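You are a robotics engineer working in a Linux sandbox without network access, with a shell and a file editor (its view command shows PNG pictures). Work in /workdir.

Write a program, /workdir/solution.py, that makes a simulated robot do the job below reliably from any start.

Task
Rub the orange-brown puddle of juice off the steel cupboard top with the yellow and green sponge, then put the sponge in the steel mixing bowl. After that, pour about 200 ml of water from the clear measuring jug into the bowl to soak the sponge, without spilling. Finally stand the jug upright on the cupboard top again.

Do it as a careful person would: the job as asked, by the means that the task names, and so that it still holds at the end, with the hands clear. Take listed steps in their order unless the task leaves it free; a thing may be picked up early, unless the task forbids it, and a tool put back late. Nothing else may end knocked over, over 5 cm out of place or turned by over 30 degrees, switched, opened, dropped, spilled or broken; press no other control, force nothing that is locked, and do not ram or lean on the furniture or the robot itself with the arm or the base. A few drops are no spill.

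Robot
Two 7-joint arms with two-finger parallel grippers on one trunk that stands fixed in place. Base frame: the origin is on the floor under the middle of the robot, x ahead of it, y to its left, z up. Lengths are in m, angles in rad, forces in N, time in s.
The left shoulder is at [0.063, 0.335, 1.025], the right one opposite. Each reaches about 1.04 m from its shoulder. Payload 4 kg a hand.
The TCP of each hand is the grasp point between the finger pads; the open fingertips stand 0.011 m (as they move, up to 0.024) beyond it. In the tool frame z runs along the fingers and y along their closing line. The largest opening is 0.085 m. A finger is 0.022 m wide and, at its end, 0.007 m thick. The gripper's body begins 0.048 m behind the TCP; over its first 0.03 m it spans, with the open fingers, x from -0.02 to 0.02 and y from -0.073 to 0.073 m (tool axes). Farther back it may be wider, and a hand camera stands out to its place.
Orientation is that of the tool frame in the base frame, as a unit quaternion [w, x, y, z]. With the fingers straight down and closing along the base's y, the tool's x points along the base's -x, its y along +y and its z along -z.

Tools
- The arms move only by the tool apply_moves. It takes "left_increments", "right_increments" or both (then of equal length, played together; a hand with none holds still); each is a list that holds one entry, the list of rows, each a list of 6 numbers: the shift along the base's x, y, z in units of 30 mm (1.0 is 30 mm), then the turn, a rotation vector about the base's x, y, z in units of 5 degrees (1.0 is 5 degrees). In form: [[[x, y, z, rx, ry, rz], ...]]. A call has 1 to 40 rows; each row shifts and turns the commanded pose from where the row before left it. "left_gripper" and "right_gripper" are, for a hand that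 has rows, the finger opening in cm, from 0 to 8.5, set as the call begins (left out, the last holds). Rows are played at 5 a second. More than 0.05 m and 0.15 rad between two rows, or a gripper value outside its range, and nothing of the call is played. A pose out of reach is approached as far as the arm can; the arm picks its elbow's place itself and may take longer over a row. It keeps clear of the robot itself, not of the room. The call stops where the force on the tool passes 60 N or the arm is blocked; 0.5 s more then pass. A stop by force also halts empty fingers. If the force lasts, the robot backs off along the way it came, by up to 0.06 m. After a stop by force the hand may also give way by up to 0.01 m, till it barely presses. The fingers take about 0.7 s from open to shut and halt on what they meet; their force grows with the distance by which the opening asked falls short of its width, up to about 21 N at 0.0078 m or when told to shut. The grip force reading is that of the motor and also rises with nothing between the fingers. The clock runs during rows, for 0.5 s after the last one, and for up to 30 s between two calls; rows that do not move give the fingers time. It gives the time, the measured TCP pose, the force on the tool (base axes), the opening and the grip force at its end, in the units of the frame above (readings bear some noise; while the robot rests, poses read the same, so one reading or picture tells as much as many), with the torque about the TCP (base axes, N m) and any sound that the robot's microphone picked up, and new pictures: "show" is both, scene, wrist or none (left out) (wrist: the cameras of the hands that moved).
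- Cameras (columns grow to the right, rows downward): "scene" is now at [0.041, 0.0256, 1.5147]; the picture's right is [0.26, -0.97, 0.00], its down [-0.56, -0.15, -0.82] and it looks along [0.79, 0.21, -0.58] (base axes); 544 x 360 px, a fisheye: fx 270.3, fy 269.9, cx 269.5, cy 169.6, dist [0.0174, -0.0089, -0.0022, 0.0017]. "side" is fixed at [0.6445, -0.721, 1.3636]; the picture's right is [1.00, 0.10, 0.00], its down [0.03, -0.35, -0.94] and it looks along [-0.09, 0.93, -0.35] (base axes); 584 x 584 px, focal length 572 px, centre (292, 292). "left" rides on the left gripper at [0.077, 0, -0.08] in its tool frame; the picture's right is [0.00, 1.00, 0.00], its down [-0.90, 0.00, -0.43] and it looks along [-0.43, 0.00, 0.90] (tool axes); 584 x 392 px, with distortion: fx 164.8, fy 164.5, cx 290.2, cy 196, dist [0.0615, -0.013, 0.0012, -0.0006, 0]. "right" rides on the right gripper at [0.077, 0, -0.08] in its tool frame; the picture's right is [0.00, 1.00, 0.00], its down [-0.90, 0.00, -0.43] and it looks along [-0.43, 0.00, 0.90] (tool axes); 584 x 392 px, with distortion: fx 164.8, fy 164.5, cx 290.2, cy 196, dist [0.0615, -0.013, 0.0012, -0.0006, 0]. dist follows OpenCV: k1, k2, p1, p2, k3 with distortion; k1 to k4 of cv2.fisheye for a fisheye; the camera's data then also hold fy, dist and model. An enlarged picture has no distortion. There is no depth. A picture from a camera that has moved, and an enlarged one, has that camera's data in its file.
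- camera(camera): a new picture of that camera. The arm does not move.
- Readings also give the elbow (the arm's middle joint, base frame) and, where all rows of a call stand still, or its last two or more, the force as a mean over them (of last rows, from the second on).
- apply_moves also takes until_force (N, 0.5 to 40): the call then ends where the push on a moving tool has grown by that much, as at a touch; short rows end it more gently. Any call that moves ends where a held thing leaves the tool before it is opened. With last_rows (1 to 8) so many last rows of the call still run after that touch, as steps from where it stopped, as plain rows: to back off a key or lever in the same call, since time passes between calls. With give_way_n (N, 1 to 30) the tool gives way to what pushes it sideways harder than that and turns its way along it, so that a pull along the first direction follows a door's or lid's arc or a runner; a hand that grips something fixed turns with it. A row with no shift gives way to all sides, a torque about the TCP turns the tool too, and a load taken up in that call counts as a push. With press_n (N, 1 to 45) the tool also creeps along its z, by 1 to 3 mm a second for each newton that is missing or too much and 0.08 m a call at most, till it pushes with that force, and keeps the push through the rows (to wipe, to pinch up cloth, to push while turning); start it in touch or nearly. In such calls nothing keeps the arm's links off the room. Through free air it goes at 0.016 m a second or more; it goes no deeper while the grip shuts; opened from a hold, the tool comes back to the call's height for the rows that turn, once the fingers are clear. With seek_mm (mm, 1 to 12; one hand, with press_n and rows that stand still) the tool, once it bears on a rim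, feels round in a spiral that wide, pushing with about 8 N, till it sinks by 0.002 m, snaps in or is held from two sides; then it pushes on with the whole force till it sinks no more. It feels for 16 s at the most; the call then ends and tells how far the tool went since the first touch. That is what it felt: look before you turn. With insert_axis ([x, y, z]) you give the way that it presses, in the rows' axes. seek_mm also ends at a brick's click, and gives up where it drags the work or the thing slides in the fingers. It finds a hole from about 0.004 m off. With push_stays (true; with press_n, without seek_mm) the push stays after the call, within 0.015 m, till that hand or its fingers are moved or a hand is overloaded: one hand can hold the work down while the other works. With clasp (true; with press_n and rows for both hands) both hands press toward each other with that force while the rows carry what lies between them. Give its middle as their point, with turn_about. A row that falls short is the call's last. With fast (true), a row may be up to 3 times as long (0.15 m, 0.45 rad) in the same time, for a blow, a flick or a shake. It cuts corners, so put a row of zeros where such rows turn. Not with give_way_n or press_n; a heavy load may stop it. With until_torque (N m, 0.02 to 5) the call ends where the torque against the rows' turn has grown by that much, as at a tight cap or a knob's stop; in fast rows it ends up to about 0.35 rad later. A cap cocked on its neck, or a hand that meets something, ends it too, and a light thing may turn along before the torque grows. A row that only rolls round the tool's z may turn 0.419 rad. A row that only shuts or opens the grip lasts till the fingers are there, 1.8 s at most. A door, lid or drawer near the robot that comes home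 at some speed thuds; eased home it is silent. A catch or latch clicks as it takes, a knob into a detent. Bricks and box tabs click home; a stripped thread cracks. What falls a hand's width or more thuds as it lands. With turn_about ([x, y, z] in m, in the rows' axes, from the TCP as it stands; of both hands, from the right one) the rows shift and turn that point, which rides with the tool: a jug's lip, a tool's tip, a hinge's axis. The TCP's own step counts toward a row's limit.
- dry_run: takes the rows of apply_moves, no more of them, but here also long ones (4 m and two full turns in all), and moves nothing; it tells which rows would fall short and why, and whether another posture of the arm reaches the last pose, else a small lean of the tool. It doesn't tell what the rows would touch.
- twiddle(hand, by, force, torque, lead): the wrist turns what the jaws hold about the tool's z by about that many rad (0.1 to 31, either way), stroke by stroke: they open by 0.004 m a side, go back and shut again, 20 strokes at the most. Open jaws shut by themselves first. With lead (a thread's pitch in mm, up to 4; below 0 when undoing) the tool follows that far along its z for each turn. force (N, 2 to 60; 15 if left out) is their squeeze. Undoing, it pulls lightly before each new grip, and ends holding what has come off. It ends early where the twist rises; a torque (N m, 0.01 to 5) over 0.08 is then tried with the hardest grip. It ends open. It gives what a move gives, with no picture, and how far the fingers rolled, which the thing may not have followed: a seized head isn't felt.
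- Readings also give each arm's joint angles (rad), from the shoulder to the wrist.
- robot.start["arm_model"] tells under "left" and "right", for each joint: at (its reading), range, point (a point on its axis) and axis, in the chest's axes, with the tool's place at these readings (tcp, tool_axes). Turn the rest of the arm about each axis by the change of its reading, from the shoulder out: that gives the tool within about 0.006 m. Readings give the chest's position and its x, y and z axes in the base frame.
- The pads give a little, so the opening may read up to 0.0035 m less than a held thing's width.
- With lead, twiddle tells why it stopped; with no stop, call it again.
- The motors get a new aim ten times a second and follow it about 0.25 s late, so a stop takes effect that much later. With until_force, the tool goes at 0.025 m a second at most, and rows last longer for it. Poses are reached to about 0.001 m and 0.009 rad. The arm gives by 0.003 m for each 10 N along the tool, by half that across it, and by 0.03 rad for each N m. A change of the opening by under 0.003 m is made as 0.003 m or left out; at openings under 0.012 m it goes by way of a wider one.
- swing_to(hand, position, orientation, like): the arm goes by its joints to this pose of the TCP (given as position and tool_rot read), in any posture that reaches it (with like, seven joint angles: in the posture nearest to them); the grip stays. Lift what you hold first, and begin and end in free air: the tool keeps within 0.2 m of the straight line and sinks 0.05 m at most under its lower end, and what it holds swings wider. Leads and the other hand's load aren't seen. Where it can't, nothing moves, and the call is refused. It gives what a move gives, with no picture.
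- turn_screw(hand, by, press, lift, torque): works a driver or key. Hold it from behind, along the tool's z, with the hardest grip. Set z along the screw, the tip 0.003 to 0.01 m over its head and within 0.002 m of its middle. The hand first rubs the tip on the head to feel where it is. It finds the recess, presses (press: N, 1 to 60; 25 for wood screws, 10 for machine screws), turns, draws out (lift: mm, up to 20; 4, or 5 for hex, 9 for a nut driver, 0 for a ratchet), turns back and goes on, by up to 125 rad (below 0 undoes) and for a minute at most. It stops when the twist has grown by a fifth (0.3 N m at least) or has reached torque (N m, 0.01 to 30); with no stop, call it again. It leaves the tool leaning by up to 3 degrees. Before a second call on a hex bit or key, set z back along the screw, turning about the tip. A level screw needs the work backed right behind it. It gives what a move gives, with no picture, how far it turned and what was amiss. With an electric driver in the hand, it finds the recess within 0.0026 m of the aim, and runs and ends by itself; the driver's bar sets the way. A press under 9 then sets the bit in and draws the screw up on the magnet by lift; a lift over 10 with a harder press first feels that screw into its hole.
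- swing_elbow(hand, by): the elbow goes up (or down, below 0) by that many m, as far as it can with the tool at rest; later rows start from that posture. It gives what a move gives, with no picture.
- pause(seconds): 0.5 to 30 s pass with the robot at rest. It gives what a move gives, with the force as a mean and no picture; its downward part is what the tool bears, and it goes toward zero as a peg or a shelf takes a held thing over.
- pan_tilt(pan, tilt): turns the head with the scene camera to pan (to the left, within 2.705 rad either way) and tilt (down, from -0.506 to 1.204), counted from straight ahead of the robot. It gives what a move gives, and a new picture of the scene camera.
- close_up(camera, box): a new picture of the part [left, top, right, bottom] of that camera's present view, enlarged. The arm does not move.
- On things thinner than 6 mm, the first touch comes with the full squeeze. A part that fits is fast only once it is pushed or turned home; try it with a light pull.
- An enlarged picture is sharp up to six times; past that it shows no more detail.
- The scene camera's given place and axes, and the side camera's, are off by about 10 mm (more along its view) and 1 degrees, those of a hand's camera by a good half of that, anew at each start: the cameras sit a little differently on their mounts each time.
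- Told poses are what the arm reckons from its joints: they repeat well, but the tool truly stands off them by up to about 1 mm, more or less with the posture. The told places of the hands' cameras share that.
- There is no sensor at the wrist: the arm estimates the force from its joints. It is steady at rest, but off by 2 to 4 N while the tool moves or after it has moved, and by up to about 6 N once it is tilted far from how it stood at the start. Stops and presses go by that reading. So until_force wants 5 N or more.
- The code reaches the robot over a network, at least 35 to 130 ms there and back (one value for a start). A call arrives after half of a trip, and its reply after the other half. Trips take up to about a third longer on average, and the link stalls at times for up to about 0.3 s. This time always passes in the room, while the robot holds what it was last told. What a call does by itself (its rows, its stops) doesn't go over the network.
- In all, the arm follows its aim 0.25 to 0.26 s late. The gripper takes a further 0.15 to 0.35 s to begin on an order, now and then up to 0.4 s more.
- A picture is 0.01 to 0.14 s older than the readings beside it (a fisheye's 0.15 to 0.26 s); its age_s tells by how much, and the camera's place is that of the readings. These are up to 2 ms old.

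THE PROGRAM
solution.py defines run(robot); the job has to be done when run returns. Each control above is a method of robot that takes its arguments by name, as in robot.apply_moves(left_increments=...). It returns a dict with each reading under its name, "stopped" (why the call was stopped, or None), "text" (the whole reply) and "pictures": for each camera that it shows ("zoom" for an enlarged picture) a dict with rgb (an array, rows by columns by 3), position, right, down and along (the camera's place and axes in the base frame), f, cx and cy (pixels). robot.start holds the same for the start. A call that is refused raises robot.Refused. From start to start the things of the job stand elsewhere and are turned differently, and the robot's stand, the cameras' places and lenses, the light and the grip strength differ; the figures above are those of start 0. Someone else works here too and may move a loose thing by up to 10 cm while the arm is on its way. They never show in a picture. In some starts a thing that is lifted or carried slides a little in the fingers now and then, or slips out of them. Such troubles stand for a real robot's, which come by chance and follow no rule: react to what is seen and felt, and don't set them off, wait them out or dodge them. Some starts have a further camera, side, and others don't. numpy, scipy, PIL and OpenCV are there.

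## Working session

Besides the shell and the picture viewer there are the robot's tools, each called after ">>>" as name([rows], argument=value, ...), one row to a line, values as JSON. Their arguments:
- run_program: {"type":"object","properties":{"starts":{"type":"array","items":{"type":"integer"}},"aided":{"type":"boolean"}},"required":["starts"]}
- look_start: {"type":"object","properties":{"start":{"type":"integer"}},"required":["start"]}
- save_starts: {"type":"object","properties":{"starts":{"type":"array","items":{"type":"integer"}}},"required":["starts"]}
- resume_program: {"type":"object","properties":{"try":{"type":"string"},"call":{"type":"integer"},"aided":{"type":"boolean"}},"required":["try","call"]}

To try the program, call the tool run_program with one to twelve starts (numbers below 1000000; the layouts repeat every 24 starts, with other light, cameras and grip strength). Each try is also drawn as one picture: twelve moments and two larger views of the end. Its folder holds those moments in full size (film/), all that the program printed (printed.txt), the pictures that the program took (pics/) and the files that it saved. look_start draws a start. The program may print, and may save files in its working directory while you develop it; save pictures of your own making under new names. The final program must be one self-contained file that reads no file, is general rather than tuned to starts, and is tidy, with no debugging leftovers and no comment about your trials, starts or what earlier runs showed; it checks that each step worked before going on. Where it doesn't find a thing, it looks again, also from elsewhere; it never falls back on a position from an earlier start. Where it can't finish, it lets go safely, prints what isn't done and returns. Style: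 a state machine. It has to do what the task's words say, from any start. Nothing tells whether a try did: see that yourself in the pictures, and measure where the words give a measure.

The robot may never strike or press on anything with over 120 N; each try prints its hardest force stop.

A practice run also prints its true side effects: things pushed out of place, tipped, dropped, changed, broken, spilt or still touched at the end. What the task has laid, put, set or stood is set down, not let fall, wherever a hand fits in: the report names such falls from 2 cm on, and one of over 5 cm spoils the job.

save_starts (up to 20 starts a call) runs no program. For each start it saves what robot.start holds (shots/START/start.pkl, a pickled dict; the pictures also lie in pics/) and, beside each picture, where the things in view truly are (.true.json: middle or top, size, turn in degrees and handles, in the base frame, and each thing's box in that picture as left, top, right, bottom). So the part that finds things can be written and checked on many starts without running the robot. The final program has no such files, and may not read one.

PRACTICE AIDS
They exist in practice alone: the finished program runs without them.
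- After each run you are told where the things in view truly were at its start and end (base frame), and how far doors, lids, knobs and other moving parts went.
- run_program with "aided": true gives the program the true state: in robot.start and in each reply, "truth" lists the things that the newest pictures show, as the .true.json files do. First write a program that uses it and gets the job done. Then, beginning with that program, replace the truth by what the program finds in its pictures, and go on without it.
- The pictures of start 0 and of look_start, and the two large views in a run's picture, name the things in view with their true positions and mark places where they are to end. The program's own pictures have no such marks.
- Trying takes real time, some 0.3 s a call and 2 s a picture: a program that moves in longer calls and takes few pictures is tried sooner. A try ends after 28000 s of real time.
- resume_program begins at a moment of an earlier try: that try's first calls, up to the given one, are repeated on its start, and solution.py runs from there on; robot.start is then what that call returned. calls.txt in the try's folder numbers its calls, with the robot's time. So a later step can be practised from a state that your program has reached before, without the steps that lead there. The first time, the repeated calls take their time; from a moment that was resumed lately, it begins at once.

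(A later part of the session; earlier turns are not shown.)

```bash
cd /workdir; cat src/a_geometry.py src/b_vision.py
```

```text
"""Wipe up the juice, put the sponge in the bowl, pour 200 ml on it, stand the jug down.

Parts: geometry and cameras, finding things, planning, driving the robot, the state machine.
Lengths are in m and angles in rad, in the base frame; volumes are in ml.
"""
import collections
import functools
import itertools

import cv2
import numpy as np
from scipy import ndimage
from scipy.optimize import brentq, least_squares
from scipy.spatial.transform import Rotation

# ------------------------------------------------------------------ sizes of the things

TOP_Z = 0.90                                # the cupboard top
TOP_LENGTH, TOP_DEPTH, TOP_APRON = 1.59, 0.576, 0.03
SPONGE = np.array([0.090, 0.060, 0.032])
SPONGE_GREEN = 0.008                        # the green layer begins so far above the middle
BOWL_R, BOWL_H = 0.128, 0.125
BOWL_WALL = np.array([[0.0, 0.004], [0.045, 0.004], [0.075, 0.020], [0.100, 0.048],
                      [0.115, 0.085], [0.122, 0.122], [0.130, 0.125]])   # radius, height

# The jug's frame: origin under its axis, x toward the spout, z up.
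JUG_H, JUG_RIM_R = 0.144, 0.060
JUG_OUTSIDE, JUG_INSIDE = (0.057, 0.0510), (0.0435, 0.0495)     # radius as a polynomial of the height
JUG_FLOOR = 0.005
JUG_LIP = np.array([0.072, 0.0, JUG_H])
SPOUT_HALF_ANGLE = 0.58
HANDLE_HALF_WIDTH, HANDLE_HALF_THICKNESS = 0.011, 0.0054
HANDLE_LINE = np.array([(-r, 0, 0.132) for r in np.linspace(0.063, 0.085, 6)] + [(-0.0924, 0, 0.126)]
                       + [(-0.0922 - 0.0365 * z, 0, z) for z in np.linspace(0.118, 0.035, 20)])

# The edges of an open finger's pad that its hand's camera sees, in mm in the tool frame.
PAD_EDGES = [((11.4, 42.5, -26.9), (11.4, 42.5, 4)), ((11.4, 47.7, -26.9), (11.4, 47.7, 4)),
             ((-11.9, 42.5, -26.9), (-11.9, 42.5, 2)), ((-5, 42.5, 11.3), (5, 42.5, 11.3)),
             ((-10, 42.5, -25.5), (10, 42.5, -25.5)), ((11.4, 43.5, -26.9), (11.4, 46.7, -26.9)),
             ((9.4, 43.5, 9.5), (9.4, 46.7, 9.5))]

POUR_ML = 200.0
HEAD = np.array([0.0, 0.0, 1.53])           # the point that the head turns about
HANDS = ("left", "right")
UP = np.array([0.0, 0.0, 1.0])
DEG = np.pi / 180


# ------------------------------------------------------------------ geometry

def unit(v):
    v = np.asarray(v, float)
    return v / np.maximum(np.linalg.norm(v, axis=-1, keepdims=True), 1e-12)


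def heading(angle):
    """Level unit vector(s) at this angle from the base's x."""
    angle = np.asarray(angle, float)
    return np.stack([np.cos(angle), np.sin(angle), np.zeros_like(angle)], -1)


def bearing(v):
    return np.arctan2(v[..., 1], v[..., 0])


def wrap(angle, period=2 * np.pi):
    return (angle + period / 2) % period - period / 2


def turn(vector):
    """Rotation matrix of a rotation vector."""
    return Rotation.from_rotvec(np.asarray(vector, float)).as_matrix()


def turn_of(matrix):
    """Rotation vector of a rotation matrix."""
    return Rotation.from_matrix(matrix).as_rotvec()


def at_height(point, z):
    return np.array([point[0], point[1], z], float)


def level_distance(a, b):
    return float(np.hypot(a[0] - b[0], a[1] - b[1]))


def circle(radius, z, count):
    return heading(np.linspace(0, 2 * np.pi, count, endpoint=False)) * radius + UP * z


class Pose:
    """A place and its axes (as columns)."""

    def __init__(self, p, R=None):
        self.p = np.asarray(p, float)
        self.R = np.eye(3) if R is None else np.asarray(R, float)

    def __mul__(self, other):
        return Pose(self.R @ other.p + self.p, self.R @ other.R)

    def inverse(self):
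        return Pose(-self.R.T @ self.p, self.R.T)

    def apply(self, points):
        return np.asarray(points, float) @ self.R.T + self.p

    def shifted(self, shift):
        return Pose(self.p + shift, self.R)

    def back(self, distance):
        """Drawn back along its own z."""
        return Pose(self.p - distance * self.R[:, 2], self.R)

    def angle_to(self, other):
        return float(np.arccos(np.clip((np.sum(self.R * other.R) - 1) / 2, -1, 1)))

    def is_near(self, other, distance, angle):
        return np.linalg.norm(self.p - other.p) < distance and self.angle_to(other) < angle

    @property
    def yaw(self):
        return float(bearing(self.R[:, 0]))

    @property
    def tilt(self):
        return float(np.arccos(np.clip(self.R[2, 2], -1, 1)))


def standing(place, yaw):
    """The pose of a thing that stands upright on the top."""
    return Pose(at_height(place, TOP_Z), turn(UP * yaw))


def aim(azimuth, pitch):
    """Tool axes that point along azimuth and down by pitch, the camera on the upper side."""
    z = heading(azimuth) * np.cos(pitch) - UP * np.sin(pitch)
    x = heading(azimuth) * np.sin(pitch) + UP * np.cos(pitch)
    return np.column_stack([x, np.cross(z, x), z])


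# ------------------------------------------------------------------ cameras

class View:
    """One picture with its camera. `fix` corrects the camera's told place, in its own axes."""

    def __init__(self, picture, camera, fix=None):
        self.camera = camera
        self.rgb = np.ascontiguousarray(picture["rgb"], np.uint8)
        self.height, self.width = self.rgb.shape[:2]
        axes = np.column_stack([picture["right"], picture["down"], picture["along"]])
        self.told = Pose(picture["position"], turn(turn_of(axes)))
        self.pose = self.told if fix is None else self.told * fix
        self.f = np.array([picture["f"], picture.get("fy", picture["f"])], float)
        self.centre = np.array([picture["cx"], picture["cy"]], float)
        self.model = picture.get("model")
        self.dist = np.array(picture.get("dist", np.zeros(5)), float)
        self.hidden = np.zeros((self.height, self.width), bool)    # covered by the robot
        self.grey = cv2.cvtColor(self.rgb, cv2.COLOR_RGB2GRAY).astype(np.float32)
        self.pixels = np.dstack(np.meshgrid(np.arange(self.width), np.arange(self.height)))

    def _bend(self, x, y):
        k1, k2, p1, p2, k3 = self.dist
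        r2 = np.minimum(x * x + y * y, 3.6)
        scale = 1 + r2 * (k1 + r2 * (k2 + r2 * k3))
        return scale, 2 * p1 * x * y + p2 * (r2 + 2 * x * x), p1 * (r2 + 2 * y * y) + 2 * p2 * x * y

    def _fisheye_scale(self, angle):
        return 1 + sum(k * angle ** (2 * i + 2) for i, k in enumerate(self.dist))

    def project(self, points):
        """Pixels of points; far outside the picture for what the camera can't see."""
        q = (np.asarray(points, float) - self.pose.p) @ self.pose.R
        x, y, z = q[..., 0], q[..., 1], q[..., 2]
        if self.model == "fisheye":
            r = np.maximum(np.hypot(x, y), 1e-9)
            angle = np.arctan2(r, z)
            scale = angle * self._fisheye_scale(np.minimum(angle, 1.3)) / r
            x, y = x * scale, y * scale
        else:
            x, y = x / np.maximum(z, 1e-4), y / np.maximum(z, 1e-4)
            if self.model == "radial":
                scale, dx, dy = self._bend(x, y)
                x, y = x * scale + dx, y * scale + dy
        pixels = np.stack([x, y], -1) * self.f + self.centre
        return np.where((z > 0.005)[..., None], np.clip(pixels, -9000, 9000), -9000.0)

    def rays(self, pixels):
        u, v = np.moveaxis((np.asarray(pixels, float) - self.centre) / self.f, -1, 0)
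        x, y, z = u, v, np.ones_like(u)
        if self.model == "fisheye":
            angle = bent = np.maximum(np.hypot(u, v), 1e-9)
            for _ in range(6):
                angle = bent / self._fisheye_scale(angle)
            x, y, z = u * np.sin(angle) / bent, v * np.sin(angle) / bent, np.cos(angle)
        elif self.model == "radial":
            for _ in range(10):
                scale, dx, dy = self._bend(x, y)
                x, y = (u - dx) / scale, (v - dy) / scale
        return unit(np.stack([x, y, z], -1) @ self.pose.R.T)

    def on_level(self, pixels, z):
        """Where the pixels' rays meet the level plane at z."""
        rays = self.rays(pixels)
        return self.pose.p + rays * ((z - self.pose.p[2]) / np.minimum(rays[..., 2], -1e-3))[..., None]

    def sample(self, image, pixels):
        """Values of an image of this view's size at any array of pixels."""
        flat = pixels.reshape(-1, 2).astype(np.float32)
        grid = np.resize(flat, (-(-len(flat) // 1024), 1024, 2))
        values = cv2.remap(image, grid, None, cv2.INTER_LINEAR, borderMode=cv2.BORDER_REPLICATE)
        return values.reshape((-1,) + image.shape[2:])[:len(flat)].reshape(pixels.shape[:-1] + image.shape[2:])

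    def sees(self, pixels):
        """Which pixels lie in the picture and are not covered by the robot."""
        u, v = np.moveaxis(np.rint(pixels).astype(int), -1, 0)
        inside = (u >= 2) & (u < self.width - 2) & (v >= 2) & (v < self.height - 2)
        return inside & ~self.hidden[np.clip(v, 0, self.height - 1), np.clip(u, 0, self.width - 1)]

    def pixel_size(self, point):
        """The length that a pixel covers at that point."""
        return float(np.linalg.norm(np.asarray(point) - self.pose.p) / self.f[0])

    def hide(self, centres, radii):
        """Marks the pixels whose rays meet one of these spheres."""
        v, u = np.mgrid[0:self.height:4, 0:self.width:4]
        rays = self.rays(np.stack([u + 1.5, v + 1.5], -1))
        offsets = centres - self.pose.p
        reach = np.sqrt(np.maximum((offsets ** 2).sum(1) - radii ** 2, 1e-6))
        met = (rays @ offsets.T > reach).any(-1)
        self.hidden |= np.kron(met, np.ones((4, 4), bool))[:self.height, :self.width]


# ------------------------------------------------------------------ finding things

BOWL_RIM = circle(BOWL_R - 0.004, BOWL_H - 0.006, 72)


def climb(score, best, spread, rounds=12, count=100):
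    """Evolution strategy: the values near `best` that score highest, and their score."""
    rng = np.random.default_rng(0)
    mean, cover = np.asarray(best, float), np.diag(np.square(spread))
    for _ in range(rounds):
        tries = np.vstack([best, rng.multivariate_normal(mean, cover, count, method="eigh")])
        scores = score(tries)
        elite = tries[np.argsort(-scores)[:count // 7]]
        cover = 0.3 * cover + 0.7 * (elite - mean).T @ (elite - mean) / len(elite)
        best, mean = elite[0], elite.mean(0)
    return best, float(scores.max())


def best_of(score, tries):
    scores = np.concatenate([score(tries[i:i + 1000]) for i in range(0, len(tries), 1000)])
    return tries[scores.argmax()]


def grid(*axes):
    return np.stack(np.meshgrid(*axes, indexing="ij"), -1).reshape(-1, len(axes))


def around(middle, reach, step):
    return middle + np.arange(-round(reach / step), round(reach / step) + 1) * step


def on_top(top, points, margin=0.0):
    local = top.inverse().apply(points)
    return (np.abs(local[..., 0] - TOP_DEPTH / 2) < TOP_DEPTH / 2 + margin) \
        & (np.abs(local[..., 1]) < TOP_LENGTH / 2 + margin)


def places_on_top(top, step):
    return top.apply(grid(np.arange(0, TOP_DEPTH, step), around(0, TOP_LENGTH / 2, step), [0]))


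def tints(view, top):
    """Two pictures: how much redder than green, and greener than blue, than the steel it is."""
    logs = np.log(cv2.GaussianBlur(view.rgb.astype(np.float32), (0, 0), 0.7) + 4)
    ratios = logs[..., :2] - logs[..., 1:]
    steel = (view.grey > 60) & ~view.hidden
    flat = steel & on_top(top, view.on_level(view.pixels, TOP_Z), -0.02)
    ratios -= np.median(ratios[flat if flat.sum() > 2000 else steel], axis=0)
    ratios[view.hidden | (view.grey < 25)] = 0
    return ratios[..., 0], ratios[..., 1]


def blobs(mask, least):
    """The connected parts of a mask with at least so many pixels, the largest first."""
    labels, _ = ndimage.label(mask)
    sizes = np.bincount(labels.ravel())[1:]
    return [labels == i + 1 for i in np.argsort(-sizes) if sizes[i] >= least]


class Lines:
    """How clearly an edge or a thin line runs through each place of a view, and which way."""

    def __init__(self, view, blur, faintest=2.0):
        self.view = view
        smooth = cv2.GaussianBlur(np.log(view.grey + 10), (0, 0), min(blur, 1.0))
        gx, gy = cv2.Scharr(smooth, -1, 1, 0), cv2.Scharr(smooth, -1, 0, 1)
        power = gx * gx + gy * gy
        grain = np.median(power[~view.hidden & (view.grey > 25)])
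        field = np.dstack([gy * gy - gx * gx, -2 * gx * gy]) / (power + faintest ** 2 * grain)[..., None]
        self.field = cv2.GaussianBlur(field.astype(np.float32), (0, 0), blur)

    def support(self, points, tangents):
        """For each point of a curve: 1 on a clear line along it, 0 on none or where unseen."""
        pixels = self.view.project(points)
        dx, dy = np.moveaxis(unit(self.view.project(points + 0.0005 * tangents) - pixels), -1, 0)
        field = self.view.sample(self.field, pixels)
        return (field[..., 0] * (dx * dx - dy * dy) + field[..., 1] * 2 * dx * dy) * self.view.sees(pixels)


def find_top(view):
    """The top's pose, by the step from bright steel to the dark cupboard under its front edge."""
    bright = cv2.GaussianBlur(np.log(view.grey + 10), (0, 0), 1.0)

    def step(points, toward):
        inner, outer = view.project(points + 0.02 * toward), view.project(points - 0.02 * toward)
        seen = view.sees(inner) & view.sees(outer) & (view.sample(view.grey, outer) > 12)
        return np.clip(view.sample(bright, inner) - view.sample(bright, outer), -0.5, 0.5) * seen

    def front(tries):
        inward = heading(tries[:, :1])
        along = np.cross(UP, inward) * np.linspace(-0.7, 0.7, 60)[:, None]
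        return step(inward * tries[:, 1:, None] + along + UP * (TOP_Z - TOP_APRON), inward).mean(1)

    rough = best_of(front, grid(around(0, np.pi, 2 * DEG), np.arange(0.25, 0.9, 0.015)))
    (angle, distance), contrast = climb(front, rough, [1 * DEG, 0.01], 6)
    if contrast < 0.15:
        return None
    edge = standing(heading(angle) * distance, angle)
    shifts = around(0, 0.3, 0.005)
    ends = edge.apply(grid(np.linspace(0.02, 0.3, 15), shifts + TOP_LENGTH / 2, [0]))
    return edge.shifted(edge.R[:, 1] * shifts[step(ends, -edge.R[:, 1]).reshape(15, -1).sum(0).argmax()])


def sponge_in_bowl(view, top, bowl):
    pixels = view.project(bowl + grid(around(0, 0.06, 0.002), around(0, 0.06, 0.002), [0.035]))
    covered = (view.sample(sponge_colours(view, top).astype(np.float32), pixels) > 0.5) & view.sees(pixels)
    NOTE('inbowl', view.camera, covered.sum() * 0.002 ** 2 / (SPONGE[0] * SPONGE[1]))
    return covered.sum() * 0.002 ** 2 > 0.4 * SPONGE[0] * SPONGE[1]


def find_juice(view, top, faintest=0.11):
    """The orange-brown patches on the top, the largest first, each as places 2 mm apart."""
    red, yellow = tints(view, top)
    orange = ((red + yellow > faintest) & (yellow > 0.5 * red) & (yellow < 2.3 * red)).astype(np.float32)
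    places = places_on_top(top, 0.002).reshape(len(np.arange(0, TOP_DEPTH, 0.002)), -1, 3)
    pixels = view.project(places)
    return [places[patch] for patch in blobs((view.sample(orange, pixels) > 0.5) & view.sees(pixels), 4)]


def find_puddle(view, top):
    """The largest patch of juice that is wholly in view and clear of the things along the wall, or None."""
    for patch in find_juice(view, top):
        middle = patch.mean(0)
        if len(patch) > 300 and top.inverse().apply(middle)[0] < TOP_DEPTH - 0.15 \
                and view.sees(view.project(middle + 1.25 * (patch - middle))).all():
            return patch
    return None


class Sponge:
    """Where the sponge lies: its middle, the way of its long side, its length, width and height."""

    def __init__(self, pose, size):
        self.pose, self.size = pose, size


def sponge_colours(view, top):
    """1 where the view is green, 2 where it is yellow."""
    red, yellow = tints(view, top)
    return 1 * ((red < -0.12) & (yellow > 0.07)) + 2 * ((yellow > 0.26) & (red >= -0.12) & (red < 0.4 * yellow))


def find_sponge(view, top):
    """Fits a green and yellow block, lying on any of its sides, to the colours in the view."""
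    colours = sponge_colours(view, top)
    places = view.on_level(view.pixels, TOP_Z + 0.02)
    best, found = 0.5, None
    for blob in blobs(ndimage.binary_closing((colours > 0) & on_top(top, places, 0.05), iterations=2), 40)[:5]:
        middle = np.median(places[blob], axis=0)
        near = np.flatnonzero((np.linalg.norm(places - middle, axis=-1) < 0.13) & ~view.hidden)
        near = near[np.random.default_rng(0).permutation(len(near))[:3000]]
        rays, seen = view.rays(view.pixels.reshape(-1, 2)[near]), colours.ravel()[near]
        for lying in ([0, 0, 0], [np.pi, 0, 0], [np.pi / 2, 0, 0], [0, np.pi / 2, 0]):
            size = np.abs(turn(lying)) @ SPONGE

            def agreement(tries):
                axes = turn(tries[:, 2:] * UP) @ turn(lying)
                eye = (view.pose.p - np.insert(tries[:, :2], 2, TOP_Z + size[2] / 2, 1))[:, None] @ axes
                ways = (rays @ axes).astype(np.float32) + 1e-9
                to_middle, across = -eye.astype(np.float32) / ways, SPONGE.astype(np.float32) / 2 / np.abs(ways)
                enter, leave = (to_middle - across).max(-1), (to_middle + across).min(-1)
                drawn = (enter < leave) * np.where(eye[..., 2] + enter * ways[..., 2] > SPONGE_GREEN, 1, 2)
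                both = (drawn > 0) & (seen > 0)
                return (both.sum(1) + (both & (drawn == seen)).sum(1)) / 2 / ((drawn > 0) | (seen > 0)).sum(1)

            rough = best_of(agreement, grid(middle[:1], middle[1:2], around(0, np.pi, 15 * DEG)))
            (x, y, yaw), fit = climb(agreement, rough, [0.008, 0.008, 10 * DEG], 8, 42)
            if fit > best:
                across = size[1] > size[0]
                best, found = fit, Sponge(standing([x, y], yaw + across * np.pi / 2), size[[1, 0, 2] if across else [0, 1, 2]])
            if best > 0.8:
                NOTE('sponge', view.camera, found, best)
                return found
    NOTE('sponge', view.camera, found, best)
    return found


class Rim:
    """The bowl's place, the share of its rim that is in view, and the share that shows as a line."""

    def __init__(self, place, seen, support):
        self.place, self.support = place, support
        self.is_clear = support > max(0.4 * seen, 0.3)


def fit_rim(view, top, near=None):
    """Fits the ring of the bowl's rim to the view: anywhere on the top, or near a place."""
    def rim(lines):
        return lambda tries: lines.support(np.insert(tries, 2, TOP_Z, 1)[:, None] + BOWL_RIM, np.cross(UP, BOWL_RIM)).mean(1)

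    pixel = view.pixel_size(view.on_level(view.centre, TOP_Z + BOWL_H))
    places = places_on_top(top, 0.006)[:, :2] if near is None else grid(*(around(x, 0.13, 0.005) for x in near[:2]))
    rough = best_of(rim(Lines(view, max(0.005 / pixel, 2.0), 4.0)), places)
    place, fit = climb(rim(Lines(view, max(0.003 / pixel, 1.2), 4.0)), rough, [0.004, 0.004], 6, 42)
    place = at_height(place, TOP_Z)
    seen = view.sees(view.project(place + BOWL_RIM)).mean()
    NOTE('bowl', view.camera, place, fit / max(seen, 0.01), seen)
    return Rim(place, seen, fit)


def find_bowl(view, top):
    rim = fit_rim(view, top)
    return rim.place if rim.is_clear else None


def find_posts(view, top):
    """The coloured things that stand along the wall, each as a place, a radius and its top's height."""
    rays = view.rays(view.pixels)
    reach = (TOP_DEPTH - 0.1 - top.inverse().apply(view.pose.p)[0]) / np.maximum(rays @ top.R[:, 0], 0.05)
    points = view.pose.p + rays * reach[..., None]
    high = (points[..., 2] > TOP_Z + 0.04) & (points[..., 2] < TOP_Z + 0.4) & on_top(top, points)
    coloured = ndimage.binary_closing(high & (np.hypot(*tints(view, top)) > 0.12), iterations=2)
    return [(points[blob].mean(0), 0.07, points[blob][:, 2].max() + 0.01) for blob in blobs(coloured, 15)]


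def find_bare(view, top):
    """Places with nothing but steel to be seen for a hand's width around."""
    places = places_on_top(top, 0.03)
    pixels = view.project(places[:, None] + np.vstack([circle(r, 0, 16) for r in (0.02, 0.045, 0.07)]))
    plain = (view.sample(np.hypot(*tints(view, top)), pixels) < 0.1) & view.sees(pixels)
    return places[plain.all(1) & on_top(top, places, -0.08)]
```

```bash
cd /workdir; cat src/b_vision2.py src/d_driver.py src/e_eyes.py
```

```text
def jug_candidates(view, top):
    """Places where the top looks faintly blue-green over a jug's width, the likeliest first."""
    red, yellow = tints(view, top)
    glassy = np.where((red > -0.13) & (np.abs(yellow) < 0.035), np.clip(-red, -0.03, 0.04), -0.02)
    glassy = cv2.GaussianBlur(glassy.astype(np.float32), (0, 0), 1.0)
    places = places_on_top(top, 0.008)
    toward = unit((view.pose.p - places) * [1, 1, 0])[:, None]

    def tint(body):
        pixels = view.project(places[:, None] + toward * body[:, :1] + np.cross(UP, toward) * body[:, 1:2]
                              + UP * body[:, 2:])
        return view.sample(glassy, pixels) * view.sees(pixels)

    inside = tint(grid([-0.03, 0.03], [-0.035, 0, 0.035], [0.005, 0.03, 0.055]))
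    outside = tint(np.vstack([grid([0], [-0.075, 0.075], [0.005, 0.035, 0.065]), grid([0.07], [-0.02, 0.02], [0])]))
    scores, found = inside.mean(1) - 0.7 * np.maximum(outside, 0).mean(1), []
    while len(found) < 3 and scores.max() > 0.005:
        found.append(places[scores.argmax()])
        scores[np.linalg.norm(places - found[-1], axis=1) < 0.1] = 0
    return found


def with_tangents(curves):
    return np.vstack(curves), np.vstack([unit(np.gradient(curve, axis=0)) for curve in curves])


def jug_body_lines(eye):
    """The foot and the two sides as they show from `eye`, all in the jug's frame."""
    graze = np.arccos(min(np.polyval(JUG_OUTSIDE, eye[2]) / np.hypot(eye[0], eye[1]), 1))
    near = heading(bearing(eye) + 0.9 * np.linspace(-graze, graze, 24))
    heights = np.linspace(0.012, 0.11, 20)[:, None]
    return [near * 0.0513, near * 0.0518 + UP * 0.0068] \
        + [heading(bearing(eye) + side) * np.polyval(JUG_OUTSIDE, heights) + UP * heights for side in (-graze, graze)]


def jug_turning_lines(eye):
    """The rim with its spout and the handle's two outlines: what changes as the jug turns."""
    angles = np.linspace(-np.pi, np.pi, 96, endpoint=False)
    spout = np.cos(np.minimum(np.abs(angles) / SPOUT_HALF_ANGLE, 1) * np.pi / 2) ** 2.6
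    rim = heading(angles) * (JUG_RIM_R + (JUG_LIP[0] - JUG_RIM_R) * spout)[:, None] + UP * JUG_H
    along = with_tangents([HANDLE_LINE])[1]
    outward = np.cross(along, eye - HANDLE_LINE)
    wide, thin = HANDLE_HALF_WIDTH * np.array([0, 1, 0]), HANDLE_HALF_THICKNESS * np.cross(along, [0, 1, 0])
    a, b = (outward @ wide)[:, None], (outward * thin).sum(1)[:, None]
    return [rim] + [HANDLE_LINE + side * (a * wide + b * thin) / np.hypot(a, b) for side in (-1, 1)]


def water_support(lines, centres, levels):
    ring = circle(1, 0, 72)
    radii = np.polyval(JUG_INSIDE, levels)[:, None, None]
    return lines.support(centres[:, None] + ring * radii, np.cross(UP, ring))


class Jug:
    """The jug's pose, the water's height on its axis, and how well each was seen (0 to 1)."""

    def __init__(self, pose, level, fit=0.0, water_fit=0.0):
        self.pose, self.level, self.fit, self.water_fit = pose, level, fit, water_fit
        self.upright = standing(pose.p, pose.yaw)


def fit_jug(view, guess, shift, rise, tilt, any_yaw=False):
    """Fits the jug's lines to the view. The guessed pose may be off by about shift, rise, tilt."""
    pose, level, middle = guess, None, UP * JUG_H / 2
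    pixel = view.pixel_size(guess.apply(middle))
    for blur in (max(shift / 2.5, 0.002), 0.0016, 0.0006):
        lines = Lines(view, max(blur / pixel, 1.0))
        if any_yaw and level is not None:
            turned = [pose * Pose([0, 0, 0], turn(UP * yaw)) for yaw in around(0, np.pi, 2 * DEG)]
            pose, any_yaw = max(turned, key=lambda p: jug_turn_support(lines, p)), False
        eye = pose.inverse().apply(view.pose.p)
        turning = [circle(JUG_RIM_R, JUG_H, 96)] if any_yaw else jug_turning_lines(eye)
        points, tangents = with_tangents(jug_body_lines(eye) + turning)
        levels = np.arange(0.012, 0.125, 0.0005)
        level = levels[water_support(lines, pose.apply(UP * levels[:, None]), levels).sum(1).argmax()]

        def placed(tries):
            R = turn(tries[:, 3:6]) @ pose.R
            return pose.apply(middle) + tries[:, :3] - R @ middle, R

        def score(tries):
            p, R = placed(tries)
            solid = lines.support(points @ R.transpose(0, 2, 1) + p[:, None], tangents @ R.transpose(0, 2, 1))
            water = water_support(lines, p + R[:, :, 2] * tries[:, 6:], tries[:, 6])
            strain = ((p[:, 2] - guess.p[2]) / rise) ** 2 + ((R[:, :, 2] - guess.R[:, 2]) ** 2).sum(1) / tilt ** 2
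            return np.hstack([solid, water]).mean(1) - 0.006 * strain

        lean = min(tilt, 10 * blur)
        spread = [2.5 * blur, 2.5 * blur, min(rise, 2 * blur), lean, lean, 0 if any_yaw else 12 * blur, 2 * blur]
        best, _ = climb(score, [0, 0, 0, 0, 0, 0, level], spread, 16, 140)
        pose, level = Pose(*(part[0] for part in placed(best[None]))), best[6]

    def seen_share(where):
        return max(view.sees(view.project(where)).mean(), 0.4)

    surface = pose.apply(UP * level)
    return Jug(pose, level, lines.support(pose.apply(points), tangents @ pose.R.T).mean() / seen_share(pose.apply(points)),
               water_support(lines, surface[None], np.array([level])).mean() / seen_share(surface + circle(0.052, 0, 36)))


def jug_turn_support(lines, pose):
    points, tangents = with_tangents(jug_turning_lines(pose.inverse().apply(lines.view.pose.p)))
    return lines.support(pose.apply(points), tangents @ pose.R.T).sum()


def water_volume(level):
    """What the upright jug holds up to that height."""
    slope, radius = JUG_INSIDE
    return 1e6 * np.pi * ((radius + slope * level) ** 3 - (radius + slope * JUG_FLOOR) ** 3) / (3 * slope)


def hand_camera_fix(view, tool):
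    """How a hand camera truly sits, by where the edges of the open fingers' pads show. None if unclear."""
    to_camera = view.told.inverse() * tool
    points, tangents = with_tangents([to_camera.apply(np.linspace(start, end, 10) * [1, side, 1] / 1000)
                                      for start, end in PAD_EDGES for side in (-1, 1)])

    def support(lines):
        def score(tries):
            back = turn(tries[:, 3:]) @ view.told.R.T
            fit = lines.support((points - tries[:, None, :3]) @ back + view.pose.p, tangents @ back).mean(1)
            return fit - 0.002 * ((tries[:, 3:] / (0.5 * DEG)) ** 2).sum(1)
        return score

    across, along = around(0, 0.0135, 0.0015), around(0, 0.024, 0.003)
    rough = best_of(support(Lines(view, 2.0, 6.0)), grid(across, across, along, [0], [0], [0]))
    best, fit = climb(support(Lines(view, 0.7, 6.0)), rough, [0.0007, 0.0007, 0.0015, 0.004, 0.004, 0.006], 20)
    return Pose(best[:3], turn(best[3:])) if fit > 0.55 else None


def head_camera_fix(place, sights):
    """How the head's camera truly sits, by views in which one spot near `place` seemed to lie here and there."""
    def misfit(x):
        fix, spot = Pose(x[:3], turn(x[3:6])), place + [x[6], x[7], 0]
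        errors = [unit((view.told * fix).inverse().apply(spot)) - unit(view.pose.inverse().apply(seen))
                  for view, seen in sights]
        return np.append(np.ravel(errors) / 0.0015, x / [0.01, 0.01, 0.02, DEG, DEG, DEG, 0.05, 0.05])

    best = least_squares(misfit, np.zeros(8), x_scale=0.01, loss="soft_l1").x
    return Pose(best[:3], turn(best[3:6]))


# ------------------------------------------------------------------ driving the robot

SWING_PIECE = np.array([1.2, 0.8, 1.5, 0.8, 2.5, 1.2, 7.0])     # the most that each joint turns in one swing
TUCKED = np.array([0.05, 0.0, 1.2, 0.0, 1.89])                  # joints 2 to 6: the hand high and near the shoulder
PARKED = {"left": 2.0, "right": -2.0}                           # the azimuth in which a tucked arm is out of the way


class Setback(Exception):
    """A step did not go as planned."""


class Missing(Setback):
    """A thing was not found from anywhere."""


class Body:
    """The robot's controls in metres and poses. Every move is checked for arrival."""

    def __init__(self, robot, world):
        self.robot, self.world, self.now = robot, world, robot.start
        self.arms = {hand: Arm(robot.start, hand) for hand in HANDS}
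        self.camera_fix = {}

    def call(self, control, **arguments):
        try:
            reply = getattr(self.robot, control)(**arguments)
        except self.robot.Refused as refusal:
            raise Setback(f"{control} was refused ({refusal})") from refusal
        if "left_position" in reply:
            self.now = reply
        return reply

    def pose(self, hand):
        w, x, y, z = self.now[hand + "_tool_rot"]
        return Pose(self.now[hand + "_position"], Rotation.from_quat([x, y, z, w]).as_matrix())

    def joints(self, hand):
        return np.array(self.now[hand + "_joint angles"], float)

    def width(self, hand):
        return self.now[hand + "_width"]

    def rows(self, hand, poses, step, spin):
        rows, here = [], self.pose(hand)
        for pose in poses:
            shift, rotation = pose.p - here.p, turn_of(pose.R @ here.R.T)
            count = max(1, int(np.ceil(max(np.linalg.norm(shift) / step, np.linalg.norm(rotation) / spin))))
            rows += [np.concatenate([shift / 0.03, rotation / (5 * DEG)]) / count] * count
            here = pose
        return [row.tolist() for row in rows]

    def play(self, hand, rows, opening=None, **options):
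        """Plays rows; returns why they were stopped, or None."""
        if opening is not None:
            options[hand + "_gripper"] = round(opening * 100, 2)
        for i in range(0, len(rows), 40):
            stopped = self.call("apply_moves", **{hand + "_increments": [rows[i:i + 40]]}, **options)["stopped"]
            if stopped:
                return stopped
        return None

    def is_at(self, hand, pose, within):
        return self.pose(hand).is_near(pose, within, 4 * DEG)

    def move(self, hand, poses, step=0.035, spin=0.12, opening=None, rest=0, within=0.008, **options):
        """Goes straight through the poses, by `step` m and `spin` rad a row at the most."""
        stopped = self.play(hand, self.rows(hand, poses, step, spin) + [[0.0] * 6] * rest, opening, **options)
        if stopped:
            raise Setback(f"the {hand} hand was stopped ({stopped})")
        if not self.is_at(hand, poses[-1], within):
            raise Setback(f"the {hand} hand fell short")

    def feel_down(self, hand, pose, force):
        """Goes slowly toward the pose; tells whether it touched something on the way."""
        return bool(self.play(hand, self.rows(hand, [pose], 0.003, 0.02), until_force=force))

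    def rub(self, hand, poses, force):
        """Presses down with that force and keeps it while going level through the poses."""
        press = dict(press_n=force, insert_axis=[0, 0, -1])
        stopped = self.play(hand, [[0.0] * 6] * 6, **press)
        height = self.pose(hand).p[2]
        level = [Pose(at_height(pose.p, height), pose.R) for pose in poses]
        stopped = stopped or self.play(hand, self.rows(hand, level, 0.013, 0.05), **press)
        if stopped:
            raise Setback(f"the rubbing was stopped ({stopped})")

    def grip(self, hand, opening):
        if abs(self.width(hand) - opening) > 0.003:
            self.play(hand, [[0.0] * 6] * 7, opening)

    def raise_elbow(self, hand):
        if self.arms[hand].swivel(self.joints(hand)[None])[0] > 0.6:
            self.call("swing_elbow", hand=hand, by=0.1)

    def swing(self, hand, q):
        """Goes by the joints to the posture q, in pieces that keep the tool near its arc."""
        arm, begin = self.arms[hand], self.joints(hand)
        if np.abs(q - begin).max() < 0.4 and self.is_at(hand, arm.tool_at(q), 0.015):
            return
        count = int(np.ceil((np.abs(q - begin) / SWING_PIECE).max()))
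        for like in np.linspace(begin, q, count + 1)[1:]:
            pose = arm.tool_at(like)
            x, y, z, w = Rotation.from_matrix(pose.R).as_quat().tolist()
            stopped = self.call("swing_to", hand=hand, position=pose.p.tolist(), orientation=[w, x, y, z],
                                like=like.tolist())["stopped"]
            if stopped or not self.is_at(hand, pose, 0.02):
                raise Setback(f"the {hand} arm's swing did not arrive ({stopped})")

    def tucked(self, hand, azimuth, roll):
        """The tucked posture that points that way, with this reading of the last joint."""
        return np.append((np.append(azimuth, TUCKED) * self.arms[hand].sign[:6]), roll)

    def ways_up(self, hand, q):
        """Ways from the posture q to a tucked one: at once, or the arm first and then the wrist."""
        arm = self.arms[hand]
        azimuth = bearing(arm.forward(q[None])[2][0, 5] - arm.shoulder)
        tucked = self.tucked(hand, np.clip(azimuth, *sorted([PARKED[hand], -0.3 * PARKED[hand]])), q[6])
        return [[tucked], [np.append(tucked[:4], q[4:]), tucked]]

    def travel(self, hand, q):
        """Swings the empty hand to the posture q: straight if that is short and clear, else tucked."""
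        arm, here = self.arms[hand], self.joints(hand)
        routes = [[q]] if abs(q[0] - here[0]) < 0.9 else []
        routes += [up + down[::-1] + [q] for up in self.ways_up(hand, here) for down in self.ways_up(hand, q)]
        for route in routes:
            way = np.vstack([np.linspace(a, b, 30) for a, b in zip([here] + route, route)])
            gaps = self.world.clearance(*arm.spheres(way, hand_spheres(self.width(hand))))
            if gaps.min() > min(0.04, gaps[0], gaps[-1]) - 0.01:
                for posture in route:
                    self.swing(hand, posture)
                return
        raise Setback(f"no clear way for the {hand} arm")

    def park(self, hand):
        q = self.tucked(hand, PARKED[hand], self.joints(hand)[6])
        if np.linalg.norm(self.arms[hand].tool_at(q).p - self.pose(hand).p) > 0.03:
            self.travel(hand, q)

    def take_up(self, plan):
        """Brings a hand to the beginning of its plan, with the other arm out of the way."""
        self.park(other(plan.hand))
        self.travel(plan.hand, plan.q)

    def view_of(self, picture, camera):
        view = View(picture, camera, self.camera_fix.get(camera))
        for hand, arm in self.arms.items():
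            spheres = hand_spheres(self.width(hand))
            if hand == camera:
                spheres = spheres[(spheres[:, 2] > -0.09) & (spheres[:, 0] < 0.05)]
                view.hide(self.pose(hand).apply(spheres[:, :3]), spheres[:, 3] + 0.002)
            else:
                centres, radii = arm.spheres(self.joints(hand)[None], spheres, 10)
                view.hide(centres[0], radii + 0.008)
        return view

    def picture(self, camera):
        return self.call("camera", camera=camera)["pictures"][camera]

    def look(self, camera):
        return self.view_of(self.picture(camera), camera)

    def look_at(self, point, aside=0.0, lower=0.0):
        """Turns the head to a point, or past it by these angles, and takes its picture."""
        line = point - HEAD
        return self.turn_head(bearing(line) + aside, np.arctan2(-line[2], np.hypot(line[0], line[1])) + lower)

    def turn_head(self, pan, tilt):
        reply = self.call("pan_tilt", pan=float(np.clip(pan, -2.7, 2.7)), tilt=float(np.clip(tilt, -0.5, 1.2)))
        return self.view_of(reply["pictures"]["scene"], "scene")

    def enlarge(self, view, points):
        """A close-up of the part of the camera's present view that holds the points."""
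        pixels = view.project(points)
        middle = (pixels.min(0) + pixels.max(0)) / 2
        half = np.maximum(np.ptp(pixels, axis=0) / 2, 20)
        box = np.clip([middle - half, middle + half], 0, [view.width, view.height]).astype(int)
        if np.diff(box, axis=0).min() < 20:
            raise Setback("the thing is out of the camera's view")
        reply = self.call("close_up", camera=view.camera, box=box.ravel().tolist())
        return self.view_of(reply["pictures"]["zoom"], view.camera)


# ------------------------------------------------------------------ looking, and looking again

JUG_BOX = np.vstack([circle(0.115, 0, 12), circle(0.115, JUG_H, 12)])
CLEAR_FIT = 0.4
HEAD_TURNS = ((0, 0), (-0.8, -0.35), (-1.1, 0.3), (1.1, 0.3), (0.8, -0.35))     # they put a thing in each corner


class Eyes:
    """Takes the pictures in which things are found. Where one fails, it looks from elsewhere."""

    def __init__(self, body, planner):
        self.body, self.world, self.planner = body, body.world, planner

    def calibrate_hand(self, hand, picture):
        """Sets a hand's camera right by a picture of its open fingers."""
        self.body.camera_fix[hand] = hand_camera_fix(View(picture, hand), self.body.pose(hand))

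    def calibrate_head(self, place):
        """Sets the head's camera right: the puddle, near that place, has to stay put as the head turns."""
        views = [self.body.look_at(place, *offset) for offset in HEAD_TURNS]
        patches = [find_puddle(view, self.world.top) for view in views]
        self.body.camera_fix["scene"] = head_camera_fix(place, [
            (view, patch.mean(0)) for view, patch in zip(views, patches)
            if patch is not None and level_distance(patch.mean(0), place) < 0.1])

    def top(self):
        """A view of the head that shows the top, and the top's pose."""
        for pan in (self.body.now["head pan, tilt"][0], 0.0, 0.7, -0.7, 1.4, -1.4):
            view = self.body.turn_head(pan, 0.7)
            top = find_top(view)
            if top is not None:
                return view, top
        raise Missing("the cupboard top is not to be seen")

    def head_view(self, along=0.0):
        for hand in HANDS:
            self.body.park(hand)
        return self.body.look_at(self.world.top.apply([TOP_DEPTH / 2, along, 0]))

    def other_views(self):
        for along in (-0.35, 0.35):
            yield self.head_view(along)
        for along in (0.0, -0.3, 0.3):
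            plan = best_plan(self.planner.overlook(self.world.top.apply([TOP_DEPTH / 2, along, 0])))
            if plan:
                self.body.take_up(plan)
                yield self.body.look(plan.hand)

    def search(self, name, find, view):
        """What `find` finds in this view or, with both hands empty, in any other."""
        for view in itertools.chain([view], self.other_views()):
            found = find(view, self.world.top)
            if found is not None:
                return found
        raise Missing(f"the {name} is not to be seen")

    def find_jug(self, view, top, guess=None):
        """The standing jug: about at the guessed pose, else anywhere in a camera's present view."""
        if guess is not None:
            jug = fit_jug(self.body.enlarge(view, guess.apply(JUG_BOX)), guess, 0.01, 0.002, 0.5 * DEG)
            NOTE('jug', view.camera, jug, guess)
            if jug.fit > CLEAR_FIT:
                return jug
        for place in jug_candidates(view, top):
            jug = fit_jug(self.body.enlarge(view, place + JUG_BOX), standing(place, 0), 0.012, 0.004, 1 * DEG, True)
            NOTE('jug', view.camera, jug)
            if jug.fit > CLEAR_FIT:
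                return jug
        return None

    def bowl_again(self, hand):
        """The bowl's place: where the head or that hand's camera sees it clearly, or two weaker signs agree."""
        thought = self.world.bowl
        rims = [fit_rim(view, self.world.top, thought) for view in (self.body.look_at(thought), self.body.look(hand))]
        rims.sort(key=lambda rim: -rim.support)
        for rim in rims:
            if rim.is_clear:
                return rim.place
        for place, witness in itertools.combinations([rim.place for rim in rims if rim.support > 0.15] + [thought], 2):
            if level_distance(place, witness) < 0.012:
                return place
        raise Setback("the bowl is not to be seen")
```

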